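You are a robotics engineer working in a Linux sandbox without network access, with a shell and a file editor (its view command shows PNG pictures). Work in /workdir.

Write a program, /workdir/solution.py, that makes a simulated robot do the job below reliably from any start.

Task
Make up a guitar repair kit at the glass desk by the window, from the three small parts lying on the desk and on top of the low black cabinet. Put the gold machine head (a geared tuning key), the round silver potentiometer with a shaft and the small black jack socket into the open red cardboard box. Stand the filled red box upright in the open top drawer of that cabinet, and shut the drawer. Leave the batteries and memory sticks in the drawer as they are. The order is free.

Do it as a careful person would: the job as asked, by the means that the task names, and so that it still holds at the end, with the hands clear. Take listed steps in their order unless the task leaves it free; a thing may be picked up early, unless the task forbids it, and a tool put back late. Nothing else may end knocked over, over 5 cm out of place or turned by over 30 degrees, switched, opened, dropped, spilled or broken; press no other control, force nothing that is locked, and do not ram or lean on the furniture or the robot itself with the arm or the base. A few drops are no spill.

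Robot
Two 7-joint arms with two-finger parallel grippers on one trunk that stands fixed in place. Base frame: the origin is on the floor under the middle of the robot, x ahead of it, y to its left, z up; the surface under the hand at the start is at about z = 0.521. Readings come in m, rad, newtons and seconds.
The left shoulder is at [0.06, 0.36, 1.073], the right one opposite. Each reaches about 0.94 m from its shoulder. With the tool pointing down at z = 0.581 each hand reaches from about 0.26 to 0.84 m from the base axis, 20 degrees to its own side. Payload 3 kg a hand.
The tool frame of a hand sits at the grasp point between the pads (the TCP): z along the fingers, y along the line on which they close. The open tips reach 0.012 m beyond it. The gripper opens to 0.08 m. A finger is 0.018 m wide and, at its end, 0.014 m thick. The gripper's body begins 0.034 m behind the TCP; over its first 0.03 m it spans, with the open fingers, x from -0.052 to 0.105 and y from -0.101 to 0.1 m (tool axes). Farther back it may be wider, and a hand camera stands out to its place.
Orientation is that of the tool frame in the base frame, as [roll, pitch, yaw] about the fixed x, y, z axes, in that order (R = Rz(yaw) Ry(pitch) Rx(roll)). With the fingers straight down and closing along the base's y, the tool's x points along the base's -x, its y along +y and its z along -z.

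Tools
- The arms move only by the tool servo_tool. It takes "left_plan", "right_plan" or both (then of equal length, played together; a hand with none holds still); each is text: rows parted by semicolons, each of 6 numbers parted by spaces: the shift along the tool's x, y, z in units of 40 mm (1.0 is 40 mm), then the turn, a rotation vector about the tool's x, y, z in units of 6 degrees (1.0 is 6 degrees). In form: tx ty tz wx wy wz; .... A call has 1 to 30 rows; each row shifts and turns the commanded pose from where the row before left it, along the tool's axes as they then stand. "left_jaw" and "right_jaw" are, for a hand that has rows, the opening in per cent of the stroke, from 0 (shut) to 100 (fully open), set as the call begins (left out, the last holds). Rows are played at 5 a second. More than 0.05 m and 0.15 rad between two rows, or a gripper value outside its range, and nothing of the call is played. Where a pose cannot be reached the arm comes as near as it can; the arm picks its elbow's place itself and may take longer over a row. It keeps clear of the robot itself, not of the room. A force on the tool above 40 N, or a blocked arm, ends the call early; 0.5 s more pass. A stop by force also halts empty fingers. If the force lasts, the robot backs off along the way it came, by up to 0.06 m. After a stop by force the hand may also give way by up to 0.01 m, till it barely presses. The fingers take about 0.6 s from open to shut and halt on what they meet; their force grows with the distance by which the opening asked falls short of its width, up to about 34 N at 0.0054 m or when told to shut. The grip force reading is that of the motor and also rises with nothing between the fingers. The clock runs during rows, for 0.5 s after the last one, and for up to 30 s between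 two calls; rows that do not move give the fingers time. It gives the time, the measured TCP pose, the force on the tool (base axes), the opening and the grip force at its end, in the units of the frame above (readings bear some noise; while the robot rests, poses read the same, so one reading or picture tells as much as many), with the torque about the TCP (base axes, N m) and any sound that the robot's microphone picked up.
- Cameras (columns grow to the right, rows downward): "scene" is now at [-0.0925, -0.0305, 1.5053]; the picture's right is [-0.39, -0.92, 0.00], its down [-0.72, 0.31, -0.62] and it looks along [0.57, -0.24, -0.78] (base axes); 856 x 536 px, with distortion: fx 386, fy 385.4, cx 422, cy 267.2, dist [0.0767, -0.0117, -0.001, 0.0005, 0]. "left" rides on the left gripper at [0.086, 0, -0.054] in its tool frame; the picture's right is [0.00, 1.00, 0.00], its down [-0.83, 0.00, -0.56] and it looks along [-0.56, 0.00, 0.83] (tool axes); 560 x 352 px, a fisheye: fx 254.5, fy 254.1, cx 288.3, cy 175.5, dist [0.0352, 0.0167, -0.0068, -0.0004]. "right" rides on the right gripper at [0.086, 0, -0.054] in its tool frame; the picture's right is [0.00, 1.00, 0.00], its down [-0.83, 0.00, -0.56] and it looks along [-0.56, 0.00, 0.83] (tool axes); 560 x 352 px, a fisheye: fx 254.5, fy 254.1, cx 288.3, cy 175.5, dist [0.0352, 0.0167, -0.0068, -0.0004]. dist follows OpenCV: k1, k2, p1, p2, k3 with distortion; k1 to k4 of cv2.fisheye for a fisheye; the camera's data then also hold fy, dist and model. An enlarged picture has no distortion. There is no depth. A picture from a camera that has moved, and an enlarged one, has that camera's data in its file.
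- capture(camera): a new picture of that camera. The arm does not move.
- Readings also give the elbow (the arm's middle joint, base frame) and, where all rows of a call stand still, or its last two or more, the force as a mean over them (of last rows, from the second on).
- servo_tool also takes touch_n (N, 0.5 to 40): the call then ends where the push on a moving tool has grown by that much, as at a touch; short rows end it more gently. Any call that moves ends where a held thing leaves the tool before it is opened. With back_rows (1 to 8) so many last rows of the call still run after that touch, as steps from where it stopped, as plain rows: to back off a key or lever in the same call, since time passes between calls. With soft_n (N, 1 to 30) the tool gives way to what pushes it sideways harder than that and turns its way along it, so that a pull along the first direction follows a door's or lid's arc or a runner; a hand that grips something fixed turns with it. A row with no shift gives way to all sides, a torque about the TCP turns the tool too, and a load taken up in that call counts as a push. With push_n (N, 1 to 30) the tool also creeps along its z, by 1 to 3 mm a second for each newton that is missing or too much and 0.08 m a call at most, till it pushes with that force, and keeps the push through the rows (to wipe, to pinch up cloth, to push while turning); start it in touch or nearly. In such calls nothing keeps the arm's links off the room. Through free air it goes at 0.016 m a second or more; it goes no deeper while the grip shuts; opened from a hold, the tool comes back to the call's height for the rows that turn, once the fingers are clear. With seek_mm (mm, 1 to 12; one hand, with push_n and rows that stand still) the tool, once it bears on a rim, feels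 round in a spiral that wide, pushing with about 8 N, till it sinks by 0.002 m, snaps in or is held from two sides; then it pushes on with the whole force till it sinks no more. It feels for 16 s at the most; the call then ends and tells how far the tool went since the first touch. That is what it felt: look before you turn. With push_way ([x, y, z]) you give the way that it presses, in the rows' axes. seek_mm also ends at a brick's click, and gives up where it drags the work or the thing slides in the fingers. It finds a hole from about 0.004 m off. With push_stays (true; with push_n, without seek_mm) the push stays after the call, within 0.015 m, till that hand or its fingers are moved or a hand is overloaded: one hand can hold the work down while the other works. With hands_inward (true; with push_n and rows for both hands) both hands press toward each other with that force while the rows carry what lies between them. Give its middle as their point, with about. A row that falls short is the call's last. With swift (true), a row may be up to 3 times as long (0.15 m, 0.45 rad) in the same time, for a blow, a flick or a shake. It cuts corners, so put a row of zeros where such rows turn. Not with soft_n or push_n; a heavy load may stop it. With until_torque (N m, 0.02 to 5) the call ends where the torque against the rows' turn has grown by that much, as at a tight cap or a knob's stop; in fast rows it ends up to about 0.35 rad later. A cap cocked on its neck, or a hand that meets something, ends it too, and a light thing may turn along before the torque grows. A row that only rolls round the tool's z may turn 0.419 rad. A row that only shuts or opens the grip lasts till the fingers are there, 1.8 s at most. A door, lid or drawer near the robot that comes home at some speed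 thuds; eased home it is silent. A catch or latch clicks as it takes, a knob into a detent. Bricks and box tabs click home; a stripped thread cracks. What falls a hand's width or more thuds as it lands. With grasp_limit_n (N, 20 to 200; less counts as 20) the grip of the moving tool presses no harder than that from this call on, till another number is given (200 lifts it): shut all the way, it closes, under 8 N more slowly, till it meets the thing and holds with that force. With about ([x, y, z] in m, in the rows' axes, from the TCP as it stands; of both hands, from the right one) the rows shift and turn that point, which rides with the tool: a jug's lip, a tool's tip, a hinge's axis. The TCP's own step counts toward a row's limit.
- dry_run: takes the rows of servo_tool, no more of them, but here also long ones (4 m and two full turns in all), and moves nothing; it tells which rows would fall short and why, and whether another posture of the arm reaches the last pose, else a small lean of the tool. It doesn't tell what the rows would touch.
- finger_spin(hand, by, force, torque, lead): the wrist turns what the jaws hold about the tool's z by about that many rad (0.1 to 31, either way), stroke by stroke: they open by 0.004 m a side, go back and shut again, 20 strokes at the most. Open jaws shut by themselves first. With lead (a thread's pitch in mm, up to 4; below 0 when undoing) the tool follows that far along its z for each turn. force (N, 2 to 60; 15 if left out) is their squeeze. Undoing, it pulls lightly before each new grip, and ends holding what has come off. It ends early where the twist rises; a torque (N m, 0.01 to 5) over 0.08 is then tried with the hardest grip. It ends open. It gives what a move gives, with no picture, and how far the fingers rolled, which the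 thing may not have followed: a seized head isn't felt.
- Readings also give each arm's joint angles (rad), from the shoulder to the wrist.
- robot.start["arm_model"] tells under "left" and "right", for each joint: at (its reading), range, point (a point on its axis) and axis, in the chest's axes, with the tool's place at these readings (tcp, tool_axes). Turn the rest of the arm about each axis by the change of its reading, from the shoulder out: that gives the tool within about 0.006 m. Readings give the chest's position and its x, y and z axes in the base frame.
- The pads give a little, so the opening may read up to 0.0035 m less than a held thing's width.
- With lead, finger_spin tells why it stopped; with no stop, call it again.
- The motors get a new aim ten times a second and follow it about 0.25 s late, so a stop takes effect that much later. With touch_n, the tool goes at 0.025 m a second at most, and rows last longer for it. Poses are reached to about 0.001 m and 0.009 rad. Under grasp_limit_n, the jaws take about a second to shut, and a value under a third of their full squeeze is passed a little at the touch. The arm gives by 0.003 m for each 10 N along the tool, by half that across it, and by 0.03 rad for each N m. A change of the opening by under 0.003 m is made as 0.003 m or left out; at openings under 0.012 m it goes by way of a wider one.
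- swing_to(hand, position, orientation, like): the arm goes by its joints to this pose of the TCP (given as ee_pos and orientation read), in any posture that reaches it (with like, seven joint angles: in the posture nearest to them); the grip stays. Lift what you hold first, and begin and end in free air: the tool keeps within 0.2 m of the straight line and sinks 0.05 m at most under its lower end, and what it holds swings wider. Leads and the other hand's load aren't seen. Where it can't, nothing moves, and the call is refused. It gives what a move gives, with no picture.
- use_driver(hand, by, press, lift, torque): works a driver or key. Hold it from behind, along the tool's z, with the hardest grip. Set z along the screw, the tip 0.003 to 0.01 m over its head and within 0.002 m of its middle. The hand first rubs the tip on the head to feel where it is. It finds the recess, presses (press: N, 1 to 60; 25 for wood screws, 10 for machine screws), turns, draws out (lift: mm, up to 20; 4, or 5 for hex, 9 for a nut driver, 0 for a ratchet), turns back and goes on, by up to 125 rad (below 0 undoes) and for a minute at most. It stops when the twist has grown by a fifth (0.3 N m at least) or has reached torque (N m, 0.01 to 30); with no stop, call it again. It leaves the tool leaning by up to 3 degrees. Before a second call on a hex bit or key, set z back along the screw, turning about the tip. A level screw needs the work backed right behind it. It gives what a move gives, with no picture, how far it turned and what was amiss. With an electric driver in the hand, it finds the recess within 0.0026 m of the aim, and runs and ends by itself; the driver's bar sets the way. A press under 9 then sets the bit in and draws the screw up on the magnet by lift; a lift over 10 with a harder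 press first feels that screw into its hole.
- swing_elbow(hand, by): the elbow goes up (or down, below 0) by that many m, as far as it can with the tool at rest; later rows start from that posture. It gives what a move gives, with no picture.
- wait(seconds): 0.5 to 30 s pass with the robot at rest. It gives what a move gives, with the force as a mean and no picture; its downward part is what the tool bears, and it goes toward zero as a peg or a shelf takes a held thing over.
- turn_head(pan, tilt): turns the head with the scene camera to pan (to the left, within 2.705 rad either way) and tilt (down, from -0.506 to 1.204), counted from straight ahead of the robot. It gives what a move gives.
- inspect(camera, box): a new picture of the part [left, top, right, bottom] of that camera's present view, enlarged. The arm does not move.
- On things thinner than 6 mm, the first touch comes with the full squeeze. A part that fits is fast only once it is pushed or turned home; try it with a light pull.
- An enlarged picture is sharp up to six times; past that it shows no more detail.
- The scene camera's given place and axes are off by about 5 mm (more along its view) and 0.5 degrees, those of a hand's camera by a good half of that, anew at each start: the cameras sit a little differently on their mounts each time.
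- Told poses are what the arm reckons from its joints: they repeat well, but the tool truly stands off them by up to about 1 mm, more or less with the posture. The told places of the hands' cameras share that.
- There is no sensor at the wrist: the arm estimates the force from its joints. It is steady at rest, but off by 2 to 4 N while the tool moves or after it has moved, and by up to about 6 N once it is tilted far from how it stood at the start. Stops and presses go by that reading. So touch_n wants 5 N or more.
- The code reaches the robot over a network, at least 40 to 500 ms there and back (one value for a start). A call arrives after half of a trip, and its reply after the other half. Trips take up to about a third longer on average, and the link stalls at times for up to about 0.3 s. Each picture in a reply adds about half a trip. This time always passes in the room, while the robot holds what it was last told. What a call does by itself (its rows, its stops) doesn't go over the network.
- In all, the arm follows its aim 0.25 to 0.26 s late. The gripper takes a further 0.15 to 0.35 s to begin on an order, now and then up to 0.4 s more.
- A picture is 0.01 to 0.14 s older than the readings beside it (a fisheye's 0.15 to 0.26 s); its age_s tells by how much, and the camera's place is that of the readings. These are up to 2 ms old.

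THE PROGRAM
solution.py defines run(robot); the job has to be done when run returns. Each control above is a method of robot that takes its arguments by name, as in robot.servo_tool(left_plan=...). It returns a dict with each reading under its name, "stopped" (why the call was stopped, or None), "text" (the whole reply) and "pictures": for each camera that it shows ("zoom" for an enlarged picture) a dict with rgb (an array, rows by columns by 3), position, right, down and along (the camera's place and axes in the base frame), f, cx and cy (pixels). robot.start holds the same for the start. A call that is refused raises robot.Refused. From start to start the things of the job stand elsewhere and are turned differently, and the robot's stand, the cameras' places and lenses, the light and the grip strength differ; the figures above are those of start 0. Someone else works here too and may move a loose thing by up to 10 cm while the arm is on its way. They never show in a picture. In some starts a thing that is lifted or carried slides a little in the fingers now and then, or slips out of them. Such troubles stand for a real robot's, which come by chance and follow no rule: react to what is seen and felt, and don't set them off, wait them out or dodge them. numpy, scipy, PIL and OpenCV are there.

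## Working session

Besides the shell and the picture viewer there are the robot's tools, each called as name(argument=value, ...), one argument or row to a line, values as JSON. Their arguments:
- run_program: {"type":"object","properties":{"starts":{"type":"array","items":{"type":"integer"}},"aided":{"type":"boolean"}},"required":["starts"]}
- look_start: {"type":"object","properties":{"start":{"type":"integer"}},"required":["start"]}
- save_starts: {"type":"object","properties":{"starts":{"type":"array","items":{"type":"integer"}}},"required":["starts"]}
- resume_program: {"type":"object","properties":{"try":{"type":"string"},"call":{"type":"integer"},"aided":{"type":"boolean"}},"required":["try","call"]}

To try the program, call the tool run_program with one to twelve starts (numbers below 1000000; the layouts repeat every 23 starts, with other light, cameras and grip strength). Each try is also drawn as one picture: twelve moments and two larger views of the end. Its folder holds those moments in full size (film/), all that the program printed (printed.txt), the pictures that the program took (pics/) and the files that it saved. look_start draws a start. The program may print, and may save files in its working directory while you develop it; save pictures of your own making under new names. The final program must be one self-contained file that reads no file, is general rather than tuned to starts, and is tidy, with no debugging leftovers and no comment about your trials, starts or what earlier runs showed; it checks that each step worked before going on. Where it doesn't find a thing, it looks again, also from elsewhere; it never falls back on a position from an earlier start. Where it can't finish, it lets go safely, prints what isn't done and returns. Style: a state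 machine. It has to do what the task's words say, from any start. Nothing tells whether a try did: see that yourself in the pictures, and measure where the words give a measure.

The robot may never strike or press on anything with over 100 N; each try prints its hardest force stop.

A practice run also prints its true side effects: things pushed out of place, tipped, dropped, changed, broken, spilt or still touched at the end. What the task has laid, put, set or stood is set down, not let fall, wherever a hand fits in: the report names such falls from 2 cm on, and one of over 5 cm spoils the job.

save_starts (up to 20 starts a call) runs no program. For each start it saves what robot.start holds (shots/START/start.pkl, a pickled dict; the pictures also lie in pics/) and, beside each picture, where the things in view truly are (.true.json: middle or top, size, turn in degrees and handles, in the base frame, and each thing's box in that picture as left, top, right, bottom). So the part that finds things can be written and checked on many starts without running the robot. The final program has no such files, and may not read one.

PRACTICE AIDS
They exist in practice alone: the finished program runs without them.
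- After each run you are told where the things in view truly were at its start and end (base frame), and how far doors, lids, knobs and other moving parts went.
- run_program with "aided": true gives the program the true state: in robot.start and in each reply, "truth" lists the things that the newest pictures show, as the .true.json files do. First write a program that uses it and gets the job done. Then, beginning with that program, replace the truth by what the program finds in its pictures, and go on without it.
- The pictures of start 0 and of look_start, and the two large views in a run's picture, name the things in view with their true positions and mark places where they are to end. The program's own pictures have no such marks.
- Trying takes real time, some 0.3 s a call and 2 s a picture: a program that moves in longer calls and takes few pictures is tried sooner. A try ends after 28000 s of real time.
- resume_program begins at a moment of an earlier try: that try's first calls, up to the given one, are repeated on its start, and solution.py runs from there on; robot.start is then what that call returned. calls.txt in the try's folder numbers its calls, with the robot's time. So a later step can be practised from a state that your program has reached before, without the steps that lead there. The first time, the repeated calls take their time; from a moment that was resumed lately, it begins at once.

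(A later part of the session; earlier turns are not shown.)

```bash
cd /workdir/dev; cat src/80_job*
```

```text
# ---------------------------------------------------------------- the job

MOST_STEPS, MOST_SETBACKS, MOST_STAGINGS, MOST_FALSE_LEADS, MOST_RETAKES, MOST_RAKINGS = 100, 20, 8, 6, 3, 5


class Job:
    """The state machine: each state does one step, checks it, and returns the next state."""

    def __init__(self, robot):
        self.machine = Machine(robot)
        self.hands = self.machine.hands
        self.room = None
        self.box, self.parts = Thing(BOX), [Thing(shape) for shape in PARTS]
        self.things = [self.box, *self.parts]
        self.hand = self.part = None
        self.goals = None  # where the box is to be staged
        self.inside = []   # where along the box the packed parts lie
        self.stagings = self.setbacks = 0
        self.stowed = self.shut = False

    def run(self):
        state = self.survey
        for _ in range(MOST_STEPS):
            try:
                state = state()
            except (Setback, self.machine.robot.Refused) as trouble:
                print(f"{state.__name__}: {trouble}")
                self.setbacks += 1
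                state = self.recover if self.setbacks < MOST_SETBACKS else None
            if state is None:
                break
        self.finish()

    # ---- states

    def survey(self):
        """Find the furniture; if the first pictures leave doubt, turn the head for more."""
        views = [self.machine.unveiled(picture) for picture in self.machine.robot.start["pictures"].values()]
        room = Room(views)
        pan = self.machine.now["head pan, tilt"][0]
        for offsets in ((-0.4, 0.4), (-1.0, 1.0)):
            if room.lead < 1.2:
                views += [self.machine.turn_head(pan + offset, 0.85) for offset in offsets]
                room = Room(views)
        if room.lead < 0.4:
            print("The desk and the cabinet were not found.")
            return None
        self.room = room
        return self.search

    def search(self):
        """Look for what is missing: where it last was, all over with the head, then with the hands."""
        tried = []
        for thing in self.missing():
            for look in range(3):
                if thing.trace is not None and thing.pose is None:
                    thing.lose(tumbled=look == 2)
                    self.scan_by_hand(thing.trace, tried)
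        for by_hand in (False, True, True):
            for spot in self.tiles_by_promise():
                if self.missing():
                    self.scan_by_hand(spot, tried) if by_hand else self.scan_by_head(spot)
            for thing in self.missing():
                if thing.left_at_box:
                    print(f"The {thing.name} left the hand at the box's mouth and lies nowhere outside it.")
                    thing.packed = True
                elif thing.guess and len(thing.empty_spots) < MOST_FALSE_LEADS:
                    thing.found_at(thing.guess.pose)
                else:
                    thing.lose(tumbled=by_hand)
        for thing in self.missing():
            print(f"The {thing.name} was not found.")
            thing.given_up = True
        return self.choose

    def choose(self):
        """Decide on the next step, and on the hand for it.

        The porter takes the box to the drawer; fillers can put a part into the box where it now stands.
        If the porter is no filler, its own parts are deferred until the box stands in the drawer.
        """
        box = self.box
        if self.missing():
            return self.search
        if box.given_up:
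            return None
        loose = [part for part in self.parts if part.pose is not None and not part.given_up]
        self.stowed = self.in_drawer(box.pose)
        if self.stowed and not loose:
            return self.shut_drawer
        scenery, places = self.scenery(box), self.drawer_places()
        porters = [hand for hand in self.nearest_hands(self.room.frame[:3, 3])
                   if serves(hand, places[:6], GRIPPING, scenery).any()]
        if not porters:
            raise Setback("no hand reaches into the drawer")
        ready = [hand for hand in porters if self.box_grip(hand, places, scenery)]
        fillers = [hand for hand in self.hands if serves(hand, box.pose[None], FILLING, scenery)[0]]
        porter = (ready or porters)[0]
        deferred = None if porter in fillers else porter
        tasks = sorted(((part, self.taker(part, fillers)) for part in loose),
                       key=lambda task: (task[1] is deferred, len(task[0].failed_grips) // 2, task[1] is porter))
        stranded = [(part, hand) for part, hand in tasks if part.out_of_reach and part.rakings < MOST_RAKINGS]
        if stranded:
            self.part, self.hand = stranded[0]
            return self.rake_part
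        if not tasks or (ready and not self.stowed and all(hand is deferred for _, hand in tasks)):
            self.hand = porter
            return self.stow_box if ready else self.restage([(porter, GRIPPING)], tasks)
        self.part, self.hand = tasks[0]
        needs = [(self.hand, FILLING), (porter, GRIPPING), (tasks[-1][1], FILLING)]
        if self.hand not in fillers:
            return self.restage(needs, tasks)
        in_the_way = intrusion(self.hand, self.part, box.pose[None])[0] > 0.02
        if (not ready and self.stagings == 0) or (in_the_way and self.stagings <= len(self.part.failed_grips)):
            return self.restage(needs, tasks, otherwise=self.pick_part)
        return self.pick_part

    def restage(self, needs, tasks, otherwise=None):
        """Pick places for the box that serve as many of the needs as can be, and the hand that takes it there."""
        self.stagings += 1
        handover = [[(needs[0][0], GRIPPING)]] * (otherwise is None)
        for wanted in ([needs[:n] for n in range(len(needs), 0, -1)] + handover) * (self.stagings <= MOST_STAGINGS):
            if self.assign_staging(self.staging_places(wanted, tasks)):
                return self.stage_box
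        if otherwise is None:
            (tasks[0][0] if tasks else self.box).given_up = True
            raise Setback("there is no place for the box that the hands can work at")
        return otherwise

    def stage_box(self):
        """Stand the box where the hands that need it can work over it."""
        self.move_box(self.hand, self.goals)
        return self.choose

    def pick_part(self):
        """Measure the part from close by and grip it."""
        hand, part = self.hand, self.part

        def plan():
            grips = (part_grip(hand, part, self.obstacles(hand, part, margin=margin)) for margin in (0.012, 0.004))
            return next(filter(None, grips), None)

        grip = self.hover_over(hand, part, plan)
        self.take(hand, part, grip)
        part.left_at_box = False
        awkward = grip.sweep or grip.span > EASY_SPAN or (grip.bite < FIRM_BITE and hand.shortfall(grip.pose) > -0.01)
        return self.draw_nearer if awkward and part.retakes < MOST_RETAKES else self.put_part

    def draw_nearer(self):
        """Bring a part that could only be taken awkwardly to a nearer and freer place, to take it anew."""
        hand, part = self.hand, self.part
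        part.retakes += 1
        slews, lengths = grid(np.linspace(-1.6, 1.6, 9), [0.07, 0.04]).T
        shifts = lengths[:, None] * (turn(UP, slews) @ unit((hand.shoulder - part.spot) * [1, 1, 0]))
        raised, obstacles = shifted(hand.pose, 0.003 * UP), self.obstacles(hand, margin=0.004)
        goals, spots = shifted(raised, shifts), part.spot + shifts
        q, reached = hand.solve(goals, hand.joints)
        room = clearance(hand.balls(q, PALM), obstacles)
        usable = reached & (room > 0) & (self.room.inset(spots, part.spot[2]) > 0.04)
        if not usable.any():
            return self.put_part
        ring = as_balls(turn(UP, np.arange(24) * np.pi / 12) @ [0.11, 0, 0.04])
        freedom = (clearance(carried(pose(p=spots), ring)[..., None, :], obstacles) > 0).mean(1)
        worth = np.minimum(room, 0.03) + 0.1 * freedom - np.maximum(hand.shortfall(goals), -0.06)
        goal = goals[np.where(usable, worth, -1).argmax()]
        hand.follow(np.r_[raised[None], between(raised, goal, 0.004)], touch_n=10)
        self.set_down(hand, shifted(hand.pose, -0.003 * UP), hand.opening + 0.02)
        return self.choose

    def rake_part(self):
        """Sweep a part that the fingers can't reach nearer with the box, which may first have to be turned for it."""
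        hand, part, box = self.hand, self.part, self.box
        part.rakings += 1
        scenery = self.scenery(box)
        stroke = rake_stroke(hand, part, self.room, self.scenery(part, box, margin=0.004))
        if stroke and rake_grip(hand, box.pose, stroke, scenery):
            self.take(hand, box, self.hover_over(hand, box, lambda: rake_grip(hand, box.pose, stroke, scenery)))
            self.lift(hand)
            self.sweep(hand, part, self.carry(hand, [stroke]))
            self.stand_box(hand, np.r_[box.pose[None], self.staging_places([(hand, RAKING)], [(part, hand)])])
        elif stroke:
            places = self.staging_places([(hand, RAKING)], [(part, hand)])
            if self.assign_staging(places[[rake_grip(hand, T, stroke, scenery) is not None for T in places]]):
                return self.stage_box
        part.out_of_reach = False
        return self.choose

    def put_part(self):
        """Carry the part over the box, lower it in and let go."""
        hand, part, box = self.hand, self.part, self.box
        self.lift(hand)
        avoid = list(self.inside)
        for _ in range(6):
            self.carry(hand, drops(hand, box.pose, avoid, self.obstacles(hand, box)))
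            self.measure(box, hand)
            ways = drops(hand, box.pose, avoid, self.obstacles(hand, box))
            way = next((way for way in ways if self.is_at(hand, way.hover)), None)
            if way is None:
                continue
            self.haul(hand, between(hand.pose, way.hover, 0.005))
            hand.way_out = way.hover
            hand.move(way.pose, 0.005, touch_n=6)
            self.check_load(hand)
            x, _, z = self.in_box(hand.pose @ hand.load.seat, part.shape.middle)
            if max(z, self.in_box(hand.pose)[2]) < BOX_HEIGHT - 0.005:
                self.let_go(hand, way.opening)
                return self.check_box
            avoid.append(x)
            self.haul(hand, between(hand.pose, way.hover, 0.01))
            hand.way_out = None
        raise Setback(f"the {part.name} does not go into the box")

    def check_box(self):
        """The part is packed only if the box is seen to stand round the place where it was let go."""
        part = self.part
        part.pose, part.packed, part.left_at_box = None, False, True
        self.measure(self.box, self.hand)
        part.packed = bool((np.abs(self.in_box(pose(p=part.trace))[:2]) < RIM).all())
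        return self.choose

    def stow_box(self):
        """Stand the box in the free front part of the drawer."""
        self.move_box(self.hand, self.drawer_places())
        return self.choose

    def shut_drawer(self):
        """Push the drawer's front above the handle with shut fingers, and ease it home."""
        room = self.room
        for hand in self.nearest_hands(apply(room.frame, [-0.15, 0, FRONT_Z])):
            push = drawer_push(hand, room, self.scenery(self.box, drawer=False))
            if push:
                break
        else:
            raise Setback("no hand can push the drawer")
        way, home = push
        inward = room.frame[:3, 0]
        self.clear_for(hand)
        hand.set_jaws(0)
        hand.travel(way.posture, self.obstacles(hand))
        hand.way_out = way.hover
        hand.move(way.pose, 0.01, touch_n=8)
        if gap(hand.pose, way.pose) > 0.006:
            room.opening += 0.02
            raise Setback("the fingers met something in front of the drawer")
        stopped = (hand.move(shifted(home, -0.02 * inward), 0.005, touch_n=22)
                   or hand.move(shifted(home, 0.015 * inward), 0.001, touch_n=15))
        short = (home - hand.pose)[:3, 3] @ inward
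        hand.way_out = None
        hand.move(shifted(hand.pose, -0.03 * inward), 0.01)
        hand.move(shifted(hand.pose, 0.12 * UP - 0.05 * inward))
        room.opening = max(short, 0)
        views = self.view_cabinet(hand)
        if views:
            room.opening = room.measure_drawer(views, felt=room.opening)
        if not stopped or short > 0.012 or room.opening > 0.025:
            raise Setback(f"the drawer is still about {max(short, room.opening):.3f} m open")
        self.shut = True
        return None

    def recover(self):
        """Set down what is held, and draw the hands back."""
        for hand in self.hands:
            if hand.holds():
                self.put_back(hand)
            elif hand.way_out is not None:
                self.let_go(hand, hand.opening)
        return self.shut_drawer if self.stowed and self.room.opening < 0.2 else self.choose

    def finish(self):
        """Leave the hands empty and clear, and tell what is not done."""
        try:
            if self.room:
                self.recover()
                self.park(*self.hands)
        except (Setback, self.machine.robot.Refused) as trouble:
            print(f"finish: {trouble}")
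        undone = [f"the {part.name} is not known to be in the box" for part in self.parts if not part.packed]
        undone += ["the box is not in the drawer"] * (not self.stowed) + ["the drawer is not shut"] * (not self.shut)
        print("Not done: " + "; ".join(undone) + "." if undone else "The kit is in the drawer and the drawer is shut.")

    # ---- looking

    def missing(self):
        return [thing for thing in self.things if thing.pose is None and not thing.packed and not thing.given_up]

    def placed(self):
        return [thing for thing in self.things if thing.pose is not None]

    def tiles_by_promise(self):
        """The tiles, first those near where a missing thing last was and those near the robot."""
        hints = [thing.trace for thing in self.missing() if thing.trace is not None]
        hints = hints or [hand.shoulder for hand in self.hands]
        return sorted(self.room.tiles(), key=lambda tile: min(np.linalg.norm(tile - hint) for hint in hints))

    def sightings(self, wanted, view, centre):
        """Matches for the wanted things in a view of the surface round `centre`, the best first."""
        parts, leads = [thing for thing in wanted if thing is not self.box], []
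        if self.box in wanted:
            plan = Plan(view, centre + 0.04 * UP, self.room.tile, 0.003)
            leads.append(([self.box], plan.peaks(smooth(redness(plan.rgb) * plan.valid, 8), 0.1, 0.08), 0.07))
        if parts:
            plan = Plan(view, centre + 0.008 * UP, self.room.tile, 0.0008)
            leads.append((parts, plan.peaks(plan.clutter(), 0.04, 0.1), 0.028))
        found = []
        for things, spots, span in leads:
< truncated lines 306-374 >
...here():
            return not hand.load and len(eyes) < 3 and self.move_to_see(hand, thing.spot, 0.2, eyes)

        if len(thing.rests) > 1:
            views = [self.close_up(thing, hand)]
            while from_elsewhere():
                views.append(self.close_up(thing, hand))
            best, least = self.match(thing, views, thing.spot, thing.leeway), LIKELY
        else:
            best, least = self.look_at(thing, hand), LIKELY if thing is self.box else (LIKELY + SURE) / 2
            while best.score <= SURE and from_elsewhere():
                best = max(best, self.look_at(thing, hand), key=score_of)
        if best.score < least:
            thing.empty_spots.append(thing.spot)
            thing.lose(tumbled=False)
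            raise Setback(f"the {thing.name} is not where it was")
        thing.confirmed_at(best.pose)

    def view_cabinet(self, hand):
        """Measure anew where the cabinet stands; gives the views taken."""
        room = self.room
        if not self.move_to_see(hand, apply(room.frame, [-0.03, 0, FRONT_Z]), 0.28, []):
            return []
        self.machine.act("wait", seconds=0.5)
        views = [self.machine.capture(hand.name)]
        room.refine(views, 0.008)
        return views

    # ---- places and obstacles

    def scenery(self, *without, drawer=True, margin=0.012):
        """Everything that an arm must keep clear of, but for the other arm and the given things."""
        held = [hand.load.thing for hand in self.hands if hand.load]
        things = [thing.obstacle() for thing in self.placed() if thing not in (*without, *held)]
        bases = [capsule(hand.shoulder - 0.4 * UP, hand.shoulder - 0.13 * UP, 0.075) for hand in self.hands]
        return (grown(self.room.fixtures(), margin) + self.room.furniture() + self.room.drawer() * drawer
                + grown(things, 0.6 * margin) + PLATFORM + bases)

    def obstacles(self, hand, *without, **options):
        other = self.other(hand)
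        return self.scenery(*without, **options) + other.skeleton(other.joints)

    def other(self, hand):
        return self.hands[hand is self.hands[0]]

    def nearest_hands(self, spot):
        return sorted(self.hands, key=lambda hand: np.linalg.norm(spot - hand.shoulder))

    def taker(self, part, fillers):
        """The hand for a part: one that reaches both it and the box with ease, or else the nearer one."""
        hands = self.nearest_hands(part.spot)
        easy = [hand for hand in hands if hand in fillers and np.linalg.norm(part.spot - hand.shoulder) < 0.85]
        return easy[0] if easy and not part.failed_grips else hands[0]

    def box_grip(self, hand, goals, obstacles):
        """The best grip on the box with which the hand can also stand it at one of the goals."""
        grips = box_grips(hand, self.box.pose, box_holds(), obstacles)
        return next((grip for grip in grips[:6] + grips[6::12]
                     if set_downs(hand, np.linalg.inv(grip.pose) @ self.box.pose, goals, obstacles)), None)

    def assign_staging(self, goals):
        """Choose the hand that is to take the box to one of the goals, and tell whether there is one."""
        for hand in self.nearest_hands(self.box.spot):
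            if len(goals) and self.box_grip(hand, goals, self.scenery(self.box)):
                self.hand, self.goals = hand, goals
                return True
        return False

    def drawer_places(self):
        """Poses of the box in the free front part of the drawer, the neatest first."""
        x, y, headings = grid([0, 0.025, -0.025], [0, 0.03, -0.03], np.radians([0, 180, 90, 270, 45, 135, 225, 315])).T
        places = self.room.frame @ level(headings, np.c_[x + 0.15 - self.room.opening, y, np.full_like(x, DRAWER_Z)])
        return places[[self.in_drawer(T, 0.02) for T in places]]

    def in_box(self, T, point=(0, 0, 0)):
        return apply(np.linalg.inv(self.box.pose) @ T, point)

    def in_drawer(self, T, margin=-0.005):
        return bool(abs(T[2, 3] - DRAWER_Z) < 0.01 and self.room.inset(apply(T, BOX.corners), DRAWER_Z).min() > margin)

    def staging_places(self, needs, tasks):
        """Free poses for the box on the desk that serve all these needs, the easiest for the hands first."""
        x, y, headings = grid(np.arange(-0.07, 0.2, 0.03), np.arange(0.29, 0.9, 0.04), np.arange(6) * np.pi / 6).T
        places = self.room.frame @ level(headings, np.c_[x, y, np.full_like(x, DESK_Z)])
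        others = self.room.fixtures() + [part.obstacle() for part in self.parts if part.pose is not None]
        outline = apply(places, BOX.points[::8])
        free = (self.room.inset(outline, DESK_Z).min(1) > 0.02) & (clearance(as_balls(outline), others) > 0.05)
        for hand, approaches in needs:
            free &= (hand.shortfall(places[:, None] @ approaches) < -0.015).any(1)
        places = places[free]
        strain = np.max([np.linalg.norm(places[:, :3, 3] - hand.shoulder, axis=1) for hand, _ in needs], 0)
        cost = np.maximum(strain, 0.68) + 0.1 * np.linalg.norm(places[:, :3, 3] - self.box.spot, axis=1)
        places = places[np.argsort(cost + sum(2 * intrusion(hand, part, places) for part, hand in tasks))[:30]]
        for hand, approaches in needs:
            places = places[serves(hand, places, approaches, self.scenery(self.box))]
        return np.stack([places, places @ level(np.pi, [0, 0, 0])], 1).reshape(-1, 4, 4)

    # ---- moving

    def park(self, *hands):
        """Fold the arms away to their own sides."""
        for hand in hands:
            poses = hand.round_shoulder(hand.side * np.radians([50, 40, 60, 30, 70, 20]), 0.38, 0.03)
            q, room = hand.workable(poses[:, None], hand.bulk(), self.scenery())
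            if hand.effort(q).min() > 0.1:
                hand.travel(q[np.minimum(room, 0.05).argmax()], self.obstacles(hand))

    def clear_for(self, hand):
        self.park(self.other(hand))

    @staticmethod
    def is_at(hand, T):
        return gap(hand.pose, T) < 0.025 and swivel(hand.pose, T) < 0.3 and hand.track([T], hand.joints) is not None

    def hover_over(self, hand, thing, plan):
        """Go over a thing and look, until the grip planned from the last good look starts where the hand is."""
        self.clear_for(hand)
        grip = plan()
        if grip:
            self.approach(hand, thing, grip)
        if grip or self.move_to_see(hand, thing.spot, 0.2, []):
            self.measure(thing, hand)
            for _ in range(3):
                grip, spot = plan(), thing.spot
                if grip is None:
                    break
                if self.is_at(hand, grip.hover):
                    return grip
                self.approach(hand, thing, grip)
                sighting = self.look_at(thing, hand)
                if sighting.score > SURE:
                    thing.found_at(sighting.pose)
                hover, down = shifted(np.array([grip.hover, grip.pose]), thing.spot - spot)
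                if gap(down, grip.pose) < 0.007 and hand.shortfall(down) < 0:
                    return replace(grip, hover=hover, pose=down)
        thing.failed_grips.append(hand.pose)
        thing.out_of_reach = np.linalg.norm(thing.spot - hand.shoulder) > 0.93
        thing.given_up = len(thing.failed_grips) > 4
        raise Setback(f"the {hand.name} hand has no grip on the {thing.name}")

    def approach(self, hand, thing, grip):
        hand.set_jaws(grip.opening)
        try:
            hand.travel(grip.posture, self.obstacles(hand))
        except Setback:
            thing.failed_grips.append(grip.pose)
            raise

    def take(self, hand, thing, grip):
        """Go down round a thing and shut the jaws; on the box only so far at first that a miss can't tip it."""
        hand.move(grip.hover, 0.01, **{f"{hand.name}_jaw": 100 * grip.opening / JAW_STROKE})
        hand.way_out = grip.hover
        hand.move(grip.pose, 0.005, touch_n=8)
        if gap(hand.pose, grip.pose) > 0.004:
            self.let_be(hand, thing, grip, "met something above")
        for opening, force in ((grip.width - 0.011, 25), (0, 25)) if thing is self.box else ((0, 200),):
            hand.set_jaws(opening, grasp_limit_n=force)
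            if hand.opening < 0.002:
                thing.empty_spots.append(thing.spot)
            if hand.opening < 0.002 or abs(hand.opening - grip.width) > 0.006:
                self.let_be(hand, thing, grip, "missed")
        hand.load = Load(thing, grip, hand.pose, hand.opening)

    @staticmethod
    def let_be(hand, thing, grip, why):
        hand.set_jaws(grip.opening)
        thing.lose(tumbled=bool(thing.failed_grips) or thing.pose[2, 2] < 0.99)
        thing.failed_grips.append(grip.pose)
        raise Setback(f"the fingers {why} the {thing.name}")

    def check_load(self, hand):
        """If the load has gone, note where it may have landed."""
        if hand.load and not hand.holds():
            thing, T = hand.load.thing, hand.pose @ hand.load.seat
            if thing is not self.box and self.box.pose is not None:
                thing.left_at_box = bool((np.abs(self.in_box(T, thing.shape.middle)[:2]) < np.add(RIM, 0.03)).all())
            if thing is self.box:
                hand.way_out = shifted(hand.pose, 0.05 * UP)
            self.note_release(hand)
            thing.lose(tumbled=apply(T, thing.shape.corners)[:, 2].min() > thing.spot[2] + 0.035)
            raise Setback(f"the {thing.name} slipped from the fingers")

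    def note_release(self, hand):
        """A load that leaves the hand comes to lie under it; one let go below the box's rim is packed."""
        thing, T, hand.load = hand.load.thing, hand.pose @ hand.load.seat, None
        lowest = apply(T, thing.shape.corners)[:, 2].min()
        thing.confirmed_at(shifted(T, (self.room.under(T[:3, 3])[2] - lowest) * UP))
        if thing is not self.box and self.box.pose is not None:
            middle = self.in_box(T, thing.shape.middle)
            if (np.abs(middle) < (*RIM, BOX_HEIGHT)).all():
                self.inside.append(middle[0])
                thing.packed, thing.pose = True, None

    def lift(self, hand):
        self.haul(hand, between(hand.pose, shifted(hand.pose, CARRY_GAP * UP), 0.005))
        hand.way_out = None

    def haul(self, hand, poses):
        stopped = hand.follow(poses)
        self.check_load(hand)
        if stopped or gap(hand.pose, poses[-1]) > 0.01:
            raise Setback(f"the {hand.name} hand was held up with the {hand.load.thing.name}")

    def carry(self, hand, ways):
        """Take the load to the start of the first of these ways that it can be carried to.

        The box narrows toward its rim, so the opening tells if it has slid. That is checked while it can
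        still be set down.
        """
        load = hand.load
        for way in ways[:8]:
            for line in self.room.lanes(hand.pose, way.hover):
                poses = hand.carriage(hand.joints, line, hand.bulk(), self.obstacles(hand), load.thing is self.box)
                if poses is None:
                    continue
                leaving = next((i for i, T in enumerate(poses) if self.landing(hand, T) is None), None)
                if load.thing is self.box and leaving is not None:
                    self.haul(hand, poses[:max(leaving, 1)])
                    if hand.opening < load.width - 0.0025 and load.thing.retakes < MOST_RETAKES:
                        load.thing.retakes += 1
                        raise Setback("the red box has slid in the fingers")
                self.haul(hand, poses[leaving if load.thing is self.box else 0:])
                return way
        load.thing.failed_grips.append(load.grip.pose)
        raise Setback(f"there is no way to carry the {load.thing.name}")

    def landing(self, hand, T):
        """The tool pose just below T at which the load stands freely on a surface, or None."""
        points = apply(T, hand.load.balls[:, :3])
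        height = self.room.under(points.mean(0))[2]
        drop = points[:, 2].min() - height
        free = clearance(as_balls(points - (drop - 0.005) * UP), self.scenery()) > 0
        borne = drop < 0.03 and self.room.inset(points, height).min() > 0.005
        return shifted(T, -drop * UP) if free and borne else None

    def move_box(self, hand, goals):
        """Take the box across its width and stand it at one of the goals."""
        box = self.box
        self.take(hand, box, self.hover_over(hand, box, lambda: self.box_grip(hand, goals, self.obstacles(hand, box))))
        self.lift(hand)
        self.stand_box(hand, goals)

    def stand_box(self, hand, goals):
        way = self.carry(hand, set_downs(hand, hand.load.seat, goals, self.obstacles(hand)))
        self.set_down(hand, way.pose, JAW_STROKE)
        self.measure(self.box, hand)
        if self.in_drawer(self.box.pose):
            self.view_cabinet(hand)

    def sweep(self, hand, part, stroke):
        """Feel for the surface with the box, make the stroke just above it, and swing back."""
        hand.move(shifted(stroke.pose, -0.01 * UP), 0.003, touch_n=6)
        self.check_load(hand)
        stops = shifted(np.r_[stroke.pose[None], stroke.onward], ((hand.pose - stroke.pose)[2, 3] + RAKE_GAP) * UP)
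        hand.follow(through([hand.pose, *stops], 0.004, 0.03), touch_n=10)
        shift = apply(hand.pose @ np.linalg.inv(stops[1]), part.spot) - part.spot
        part.confirmed_at(shifted(part.pose, shift * [1, 1, 0]))
        part.failed_grips = part.failed_grips[:-1]
        self.haul(hand, between(hand.pose, stroke.hover, 0.008, 0.06))

    def set_down(self, hand, T, opening):
        """Lower the load until it stands, with the tool at about pose T; then let go."""
        hand.way_out = shifted(backed(T, 0.04), 0.05 * UP)
        hand.move(shifted(T, -0.008 * UP), 0.003, touch_n=6)
        self.check_load(hand)
        self.let_go(hand, opening)

    def put_back(self, hand):
        """Set the load down where it is if there is room, or else where it was taken."""
        grip = hand.load.grip
        if hand.way_out is not None and gap(hand.pose, grip.pose) > 0.05:
            hand.move(hand.way_out, 0.01)
        hand.way_out = None
        try:
            if self.landing(hand, hand.pose) is None and gap(hand.pose, grip.pose) > 0.03:
                self.carry(hand, [replace(grip, hover=shifted(grip.pose, CARRY_GAP * UP))])
        except Setback as trouble:
            print(f"put_back: {trouble}")
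        if hand.load:
            lowest = apply(hand.pose, hand.load.balls[:, :3])[:, 2].min()
            self.set_down(hand, shifted(hand.pose, (self.room.under(hand.pose[:3, 3])[2] - lowest) * UP), grip.opening)

    def let_go(self, hand, opening):
        """Open the jaws and leave by the way out."""
        if hand.load:
            self.note_release(hand)
        hand.set_jaws(opening)
        way_out, hand.way_out = hand.way_out, None
        hand.move(way_out, 0.012)


def run(robot):
    Job(robot).run()
```

```bash
cd /workdir/dev; sed -n 296,380p src/80_job.py; cat src/70_plans.py
```

```text
        """Matches for the wanted things in a view of the surface round `centre`, the best first."""
        parts, leads = [thing for thing in wanted if thing is not self.box], []
        if self.box in wanted:
            plan = Plan(view, centre + 0.04 * UP, self.room.tile, 0.003)
            leads.append(([self.box], plan.peaks(smooth(redness(plan.rgb) * plan.valid, 8), 0.1, 0.08), 0.07))
        if parts:
            plan = Plan(view, centre + 0.008 * UP, self.room.tile, 0.0008)
            leads.append((parts, plan.peaks(plan.clutter(), 0.04, 0.1), 0.028))
        found = []
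        for things, spots, span in leads:
            spots[:, 2] = centre[2]
            seen = in_sight(view.eye, spots + 0.008 * UP, self.scenery(*wanted))
            for spot in spots[seen & (self.room.inset(spots, centre[2]) > -span / 3)][:5]:
                found += [self.match(thing, [view], spot, span) for thing in things]
        return sorted(found, key=score_of, reverse=True)

    def scan(self, view, centre):
        """Take the clear sightings of what is missing, and keep the best of the doubtful ones; one thing to a place."""
        taken = []
        for sighting in self.sightings(self.missing(), view, centre):
            thing = sighting.thing
            if thing.pose is not None or any(gap(sighting.pose, T) < 0.015 for T in taken):
                continue
            if sighting.score > SURE:
                thing.found_at(sighting.pose)
            elif sighting.score > (thing.guess.score if thing.guess else LIKELY):
                thing.guess = sighting
            else:
                continue
            taken.append(sighting.pose)

    def match(self, thing, views, spot, span):
        """A thing's likeliest pose near a spot: on a surface, seldom far from its trace or where it was not found."""
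        score, T = thing.shape.match(views, spot, span, thing.rests)
        doubts = sum(np.linalg.norm((T[:3, 3] - empty)[:2]) < 0.03 for empty in thing.empty_spots)
        doubts += 0.5 * (thing.trace is not None and np.linalg.norm((T[:3, 3] - thing.trace)[:2]) > 0.15)
        return Sighting(score * 0.7 ** doubts * (self.room.inset(T[:3, 3], spot[2]) > -0.008), T, thing)

    def scan_by_head(self, spot):
        self.park(*self.hands)
        self.scan(self.machine.picture_of(spot, self.room.tile), spot)

    def scan_by_hand(self, spot, tried):
        for hand in self.nearest_hands(spot):
            if self.move_to_see(hand, spot, 0.28, tried):
                self.scan(self.machine.picture_of(spot, self.room.tile, hand), spot)
                return

    def move_to_see(self, hand, spot, distance, tried):
        """Bring a hand's camera over a spot, and tell whether that could be done."""
        there = [thing for thing in self.placed() if np.linalg.norm(thing.spot - spot) < 0.02]
        posture = vantage(hand, spot, distance, self.scenery(), self.scenery(*there), tried)
        if posture is not None:
            self.clear_for(hand)
            hand.set_jaws(JAW_STROKE)
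            hand.travel(posture, self.obstacles(hand))
            tried.append(hand.camera().eye)
        return posture is not None

    def close_up(self, thing, hand):
        return self.machine.picture_of(thing.spot, thing.shape.radius + thing.leeway, hand)

    def look_at(self, thing, hand):
        """The best match for a thing at its place, or else a clear one round about."""
        here = self.match(thing, [self.close_up(thing, hand)], thing.spot, thing.leeway)
        if here.score > SURE:
            return here
        others = self.sightings([thing], self.machine.capture(hand.name), thing.spot)
        return next((other for other in others if other.score > SURE), here)

    def measure(self, thing, hand):
        """Measure a thing's pose.

        In glare or shade a free hand looks again from other sides. A part that may lie any way up is judged
        from three sides together, as a mirror image in the glass can pass for it from one.
        """
        eyes = [hand.camera().eye]

        def from_elsewhere():
            return not hand.load and len(eyes) < 3 and self.move_to_see(hand, thing.spot, 0.2, eyes)

        if len(thing.rests) > 1:
            views = [self.close_up(thing, hand)]
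            while from_elsewhere():
                views.append(self.close_up(thing, hand))
# ---------------------------------------------------------------- where the tool goes

HOVER = 0.09
RAKE_GAP, ARM_GAP = 0.004, 0.025  # under the box and under the stretched arm, while raking
FIRM_BITE, EASY_SPAN = 0.004, 0.038
TILTS = (0, 0.25, 0.5, 0.65, -0.25, -0.5, -0.7, -0.8, -0.9, -1.0, -1.1, -1.2)
RIM = (0.060, 0.025)
BOX_WALLS = [slab(-0.07, 0.07, RIM[1], 0.035, 0, BOX_HEIGHT), slab(-0.07, 0.07, -0.035, -RIM[1], 0, BOX_HEIGHT),
             slab(RIM[0], 0.07, -0.035, 0.035, 0, BOX_HEIGHT), slab(-0.07, -RIM[0], -0.035, 0.035, 0, BOX_HEIGHT)]

# The tool's poses, in the box's frame, when it puts a part in, takes the box, and holds it by one end as a rake.
FILLING = pose(tool_axes(np.array([np.pi / 2, -np.pi / 2])), 0.05 * UP)
GRIPPING = pose(tool_axes(*grid([0, np.pi], [0, 0.4, -0.4]).T), 0.06 * UP)
RAKING = pose(tool_axes(np.array([np.pi, 0]), -0.95), [[-0.048, 0, 0.06], [0.048, 0, 0.06]])


@dataclass
class Reach:
    """A straight way from a hovering pose down to the pose in which the jaws shut or open."""
    hover: np.ndarray
    pose: np.ndarray
    posture: np.ndarray
    opening: float = JAW_STROKE  # of the jaws on the way
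    width: float = 0.064         # of the thing between the pads
    bite: float = 0.01           # how far inside the pads it is touched
    sweep: float = 0.0           # how far the shutting jaws push it sideways
    span: float = 0.0            # of fingers and thing across the box's mouth
    onward: np.ndarray = None    # of a rake: its poses from the first touch on


class Load:
    """A thing in the hand."""

    def __init__(self, thing, grip, tool, width):
        self.thing, self.grip, self.width = thing, grip, width
        self.seat = shifted(np.linalg.inv(tool) @ thing.pose, [0, grip.sweep, 0])
        edge = thing.shape.points
        self.balls = as_balls(apply(self.seat, edge[::len(edge) // 80]), 0.001)


def backed(T, distance):
    return T @ pose(p=[0, 0, -distance])


def ranked(hand, hovers, poses, worth, in_hand, obstacles):
    """Those straight ways that the arm can go clear of everything: (index, Reach), the best first."""
    ways = np.stack([hovers, pose(poses[:, :3, :3], (hovers + poses)[:, :3, 3] / 2), poses], 1)
    q, room = hand.workable(ways, in_hand, obstacles)
    order = np.argsort(0.0004 * hand.effort(q) - worth)
    return [(i, Reach(hovers[i], poses[i], q[i])) for i in order if room[i] > 0.002]


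def pad_bites(shape, T, axes):
    """Try the pads all over a part, for each orientation of the tool.

    Gives the tool's offsets from the part's middle in its own axes, the widths between the pads, and how
    far inside the pads two squarely opposed contacts lie.
    """
    cell = 0.002
    ticks = np.arange(-16, 17) * cell
    offsets, to_part = grid(ticks, [0], ticks), T[:3, :3].T @ axes
    ends = shape.crossing(shape.middle + offsets @ to_part.transpose(0, 2, 1), to_part[:, None, :, 1])
    near, far = np.clip(ends, -1, 1).reshape(2, -1, len(ticks), len(ticks))
    low, high = (sign * ndimage.maximum_filter(np.maximum.accumulate(sign * side, 2), (1, 11, 13), mode="nearest")
                 for sign, side in ((-1, near), (1, far)))
    x, z = np.abs(np.meshgrid(ticks[12:21], ticks[11:22], indexing="ij"))
    depth = np.minimum(np.minimum(0.009 - x, 0.7 * (0.01 - z)), 0.007)
    bites = ndimage.grey_dilation(2 * (far - near), structure=depth[None], mode="nearest") - 2 * np.abs(high - low)
    offsets = offsets + (high + low).reshape(len(axes), -1, 1) * [0, 0.5, 0] - [0, 0, FINGERTIP - 0.01]
    return offsets, (high - low).reshape(len(axes), -1), bites.reshape(len(axes), -1)


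def part_grip(hand, part, obstacles):
    """The best grip on a part: firm, upright, slim across the box's mouth, and with the part hanging low.

    A part just out of reach is taken off centre, so that the finger that reaches farther sweeps it in.
    """
    shape, T = part.shape, part.pose
    flat = T[:3, np.abs(T[2, :3]).argmin()]
    headings, tilts = grid(heading_of(flat) + np.arange(36) * np.pi / 18, TILTS).T
    axes, middle = tool_axes(headings, tilts), apply(T, shape.middle)
    offsets, widths, bites = pad_bites(shape, T, axes)
    centred = pose(axes[:, None], middle + offsets @ axes.transpose(0, 2, 1))
    extent = (apply(T, shape.corners) - middle) @ axes
    top, bottom = (end[:, None] - offsets[..., 2] for end in (extent[..., 2].min(1), extent[..., 2].max(1)))
    lowest = (axes[:, 2] @ hand_balls(0)[:, :3].T - hand_balls(0)[:, 3]).min(1)
    possible = (bites > 0) & (top > -0.03) & (centred[..., 2, 3] + lowest[:, None] > part.spot[2] + 0.0028)
    worth = bites + 0.05 * np.minimum(bottom, 0.044) - 0.02 * np.abs(offsets[..., 0])
    spans = sum(np.maximum((side * extent[..., 0]).max(1)[:, None] - side * offsets[..., 0], 0.012) for side in (1, -1))
    worth -= 0.1 * np.maximum(spans - 0.026, 0) + 0.3 * np.maximum(spans - EASY_SPAN, 0)
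    worth -= 0.002 * np.abs(tilts)[:, None]
    worth -= sum(0.002 * (swivel(axes, failed)[:, None] < 0.3) for failed in part.failed_grips)
    grips = []
    for opening, sweep in [(0.056, 0), (0.036, 0)] + [(JAW_STROKE, s) for s in (0.013, -0.013, 0.024, -0.024)]:
        poses = shifted(centred, sweep * axes[:, None, :, 1])
        usable = possible & (widths < opening - 0.015 - 2 * abs(sweep))
        usable[usable] = hand.shortfall(poses[usable]) < 0
        turns = np.flatnonzero(usable.any(1))
        best = turns, np.where(usable, worth, -1)[turns].argmax(1)
        ways = ranked(hand, backed(poses[best], HOVER), poses[best], worth[best], hand_balls(opening), obstacles)
        for i, way in ways[:1]:
            width, bite, span = (values[best][i] for values in (widths, bites, spans))
            grips.append(replace(way, opening=opening, sweep=sweep, width=width, bite=bite, span=span))
        if grips and grips[-1].bite >= FIRM_BITE:
            break
    return max(grips, key=lambda grip: min(grip.bite, FIRM_BITE) - 0.05 * abs(grip.sweep), default=None)


def box_holds():
    """All poses of the tool, in the box's frame, in which the jaws span the box's width."""
    headings, tilts, along, height = grid([0, np.pi], np.linspace(-0.6, 0.6, 7), np.linspace(-0.03, 0.03, 5),
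                                          [0.048, 0.054, 0.06, 0.066]).T
    holds = np.r_[pose(tool_axes(headings, tilts), np.c_[along, 0 * along, height]), RAKING]
    return holds[clearance(carried(holds, PALM), [slab(-0.068, 0.068, -0.03, 0.03, 0, BOX_HEIGHT)]) > 0.003]


def box_grips(hand, T, holds, obstacles):
    """Grips on the box at pose T, first the upright, central and deep ones."""
    worth = -0.005 * np.arccos(-holds[:, 2, 2].clip(-1, 1)) - 0.1 * np.abs(holds[:, 0, 3]) - 0.15 * holds[:, 2, 3]
    hovers = shifted(backed(T @ holds, 0.03), 0.05 * UP)
    return [grip for _, grip in ranked(hand, hovers, T @ holds, worth, hand_balls(JAW_STROKE), obstacles)]


def rake_stroke(hand, part, room, obstacles):
    """The way down beside a part and the stroke with which the box's side best sweeps it nearer; or None.

    The box swings about a pivot in line with that side, so that the part does not slide along it.
    """
    headings, sides, radii, lengths = grid(np.arange(72) * np.pi / 36, [1, -1], [0.1, 0.2, 0.6], [0.03, 0.06, 0.1]).T
    frames, zeros = level(headings, part.spot), np.zeros_like(sides)
    flanks = sides * ((apply(part.pose, part.shape.corners) - part.spot) @ frames[:, :3, 1].T * sides).min(0)
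    pivots = frames @ pose(p=np.c_[-radii, flanks, zeros])
    touching = frames @ pose(p=np.c_[zeros - 0.05, flanks - 0.032 * sides, zeros + RAKE_GAP]) @ RAKING[0]
    swings = np.stack([pivots @ level(sides * arc / radii, [0, 0, 0]) @ np.linalg.inv(pivots)
                       for arc in (-0.012, *np.linspace(0, lengths, 4))], 1)
    poses, spots = swings @ touching[:, None], apply(swings[:, 1:], part.spot[None])[:, :, 0]
    ways, away = np.insert(poses, 0, shifted(poses[:, 0], 0.025 * UP), 1), np.linalg.norm(spots - hand.shoulder, axis=2)
    useful = (away[:, -1] < away[:, 0] - 0.01) & (room.inset(spots[:, -1], part.spot[2]) > 0.035)
    useful &= clearance(as_balls(spots[:, 2:] + 0.025 * UP, 0.02), obstacles) > 0
    box = as_balls(apply(np.linalg.inv(RAKING[0]), BOX.points[::4]))
    q, free = hand.workable(ways[useful], np.r_[hand_balls(0.06), box] - [0, 0, 0, ARM_GAP - 0.002], obstacles)
    if not (free > ARM_GAP).any():
        return None
    cost = np.maximum(away[:, -1], 0.9) + 0.05 * lengths + np.maximum(hand.shortfall(poses).max(1), -0.01)
    best = np.where(free > ARM_GAP, cost[useful], np.inf).argmin()
    hover, start, *onward = ways[useful][best]
    return Reach(hover, start, q[best], onward=np.array(onward))


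def rake_grip(hand, T, stroke, obstacles):
    """A grip on one end of the box at pose T, from which the arm can go on to make the stroke; or None."""
    for grip in box_grips(hand, T, RAKING, obstacles):
        path = hand.track(through([grip.pose, stroke.hover, stroke.pose, *stroke.onward], 0.03), grip.posture)
        if path is not None and clearance(hand.balls(path, np.zeros((0, 4))), obstacles).min() > ARM_GAP / 2:
            return grip
    return None


def set_downs(hand, seat, goals, obstacles):
    """Ways of standing the box at the goals when it sits in the hand like this; earlier goals are preferred."""
    poses = goals @ np.linalg.inv(seat)
    worth = -0.0001 * np.arange(len(goals))
    ways = ranked(hand, shifted(poses, 0.08 * UP), poses, worth, hand_balls(JAW_STROKE), obstacles)
    rises = np.clip(hand.pose[2, 3] - poses[:, 2, 3], CARRY_GAP, 0.04)
    return [replace(way, hover=shifted(way.pose, rises[i] * UP)) for i, way in ways]


def drops(hand, box, inside, obstacles):
    """Ways of lowering the held part deep into the box, clear of its walls and of the parts `inside`."""
    load = hand.load
    opening, hang = hand.opening + 0.008, load.balls[:, 2].max()
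    slews = np.radians([side + slew for side in (90, -90) for slew in (0, 15, -15, 30, -30)])
    headings, along, across = grid(slews, np.arange(-7, 8) * 0.005, np.arange(-6, 7) * 0.0025).T
    places = pose(tool_axes(headings), np.c_[along, across, np.full_like(along, max(BOX_HEIGHT - 0.03, hang + 0.004))])
    walls = [clearance(carried(places, balls), BOX_WALLS) for balls in (finger_balls(opening), load.balls)]
    middles = apply(places @ load.seat, load.thing.shape.middle[None])[:, 0, :2]
    apart = np.min([np.abs(middles[:, 0] - other) for other in inside] + [0.02 + np.abs(middles[:, 0])], 0)
    worth = np.minimum(np.minimum(*walls), 0.005) + 0.05 * np.add(*walls) + 0.25 * apart - 0.3 * np.abs(middles[:, 1])
    worth += 0.002 * (np.linalg.norm(((box @ places)[:, :2, 3] - hand.pose[:2, 3]), axis=1) < 0.015)
    best = worth.reshape(len(slews), -1).argmax(1) + np.arange(0, len(worth), len(worth) // len(slews))
    best = best[np.minimum(*walls)[best] > 0.001]
    poses = box @ places[best]
    hovers = shifted(poses, (BOX_HEIGHT + hang + 0.028 - places[best, 2, 3:]) * UP)
    ways = ranked(hand, hovers, poses, worth[best], hand.bulk(), obstacles)
    return [replace(way, opening=opening) for _, way in ways]


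def serves(hand, boxes, approaches, obstacles):
    """For many poses of the box: whether the hand comes down on it in one of these ways, with reach to spare."""
    spare = shifted(boxes, 0.02 * unit((boxes[:, :3, 3] - hand.shoulder) * [1, 1, 0]))
    ways = (boxes[:, None, None] @ approaches[:, None] @ pose(p=[[0, 0, -HOVER], [0, 0, 0]])).reshape(-1, 2, 4, 4)
    served = (hand.shortfall(spare[:, None] @ approaches) < 0).ravel()
    served[served] = hand.workable(ways[served], hand_balls(0.03), obstacles)[1] > 0.002
    return served.reshape(len(boxes), len(approaches)).any(1)


def intrusion(hand, part, boxes):
    """How far the box, at each of many poses, stands in the way of the arm that reaches for a part."""
    way = hand.shoulder - part.spot
    far = np.linalg.norm(way) > 0.88
    lane = capsule(part.spot + 0.04 * UP, part.spot + 0.04 * UP + 0.4 * far * unit(way), 0.15 if far else 0.06)
    return np.maximum(0, -clearance(carried(boxes, as_balls(BOX.points[::8])), [lane]))


def vantage(hand, spot, distance, obstacles, screens, tried):
    """A posture from which the hand's camera looks down on a spot, away from the `tried` eye points."""
    headings, tilts, gazes, ranges = grid(np.arange(12) * np.pi / 6, [0.3, 0, -0.35, -0.7, -1.1], [0.1, 0.45],
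                                          [distance, 1.4 * distance]).T
    axes, sights = tool_axes(headings, tilts), tool_axes(headings, tilts + gazes)[:, :, 2]
    eyes = spot - ranges[:, None] * sights
    poses = pose(axes, eyes - axes @ hand.lens.eye)
    q, room = hand.workable(poses[:, None], hand.bulk(), obstacles)
    worth = -np.maximum(sights[:, 2], -0.9) - 0.06 * hand.effort(q) - ranges
    surroundings = spot + turn(UP, np.arange(12) * np.pi / 6) @ [distance / 2, 0, 0]
    worth += 0.3 * hand.lens.shows(apply(np.linalg.inv(poses), surroundings)).mean(1)
    worth -= sum(0.5 * np.exp(-np.linalg.norm(eyes - eye, axis=1) / 0.1) for eye in tried)
    usable = (room > 0.025) & in_sight(eyes, spot + 0.01 * UP, screens)
    return q[np.where(usable, worth, -np.inf).argmax()] if usable.any() else None


def drawer_push(hand, room, obstacles):
    """The shut fingers' way down in front of the drawer, and their pose when it is home; or None."""
    aside, headings, first, last = grid([0.1, 0.06, 0.01, -0.04, -0.08], [0, np.pi], [0, 0.3], [0.5, 0.65]).T

    def pushing(opening, tilts):
        axes = tool_axes(headings, tilts * np.cos(headings))
        face = 0.002 - opening - 0.009 * np.cos(tilts) - FINGERTIP * np.sin(tilts)
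        return room.frame @ pose(axes, np.c_[face, aside, np.full_like(face, FRONT_Z - 0.009)])

    starts = pushing(room.opening + 0.035, last if room.opening < 0.1 else first)
    ends, hovers = pushing(0, last), shifted(starts, 0.09 * UP)
    worth = 0.02 * np.abs(aside - 0.005) - 0.001 * (first + last + headings)
    for i, way in ranked(hand, hovers, starts, worth, hand_balls(0), obstacles + room.drawer()):
        path = hand.track(np.r_[between(way.hover, way.pose, 0.03), between(way.pose, ends[i], 0.03)], way.posture)
        if path is not None and clearance(hand.balls(path, PALM), obstacles).min() > 0.005:
            return way, ends[i]
    return None
```

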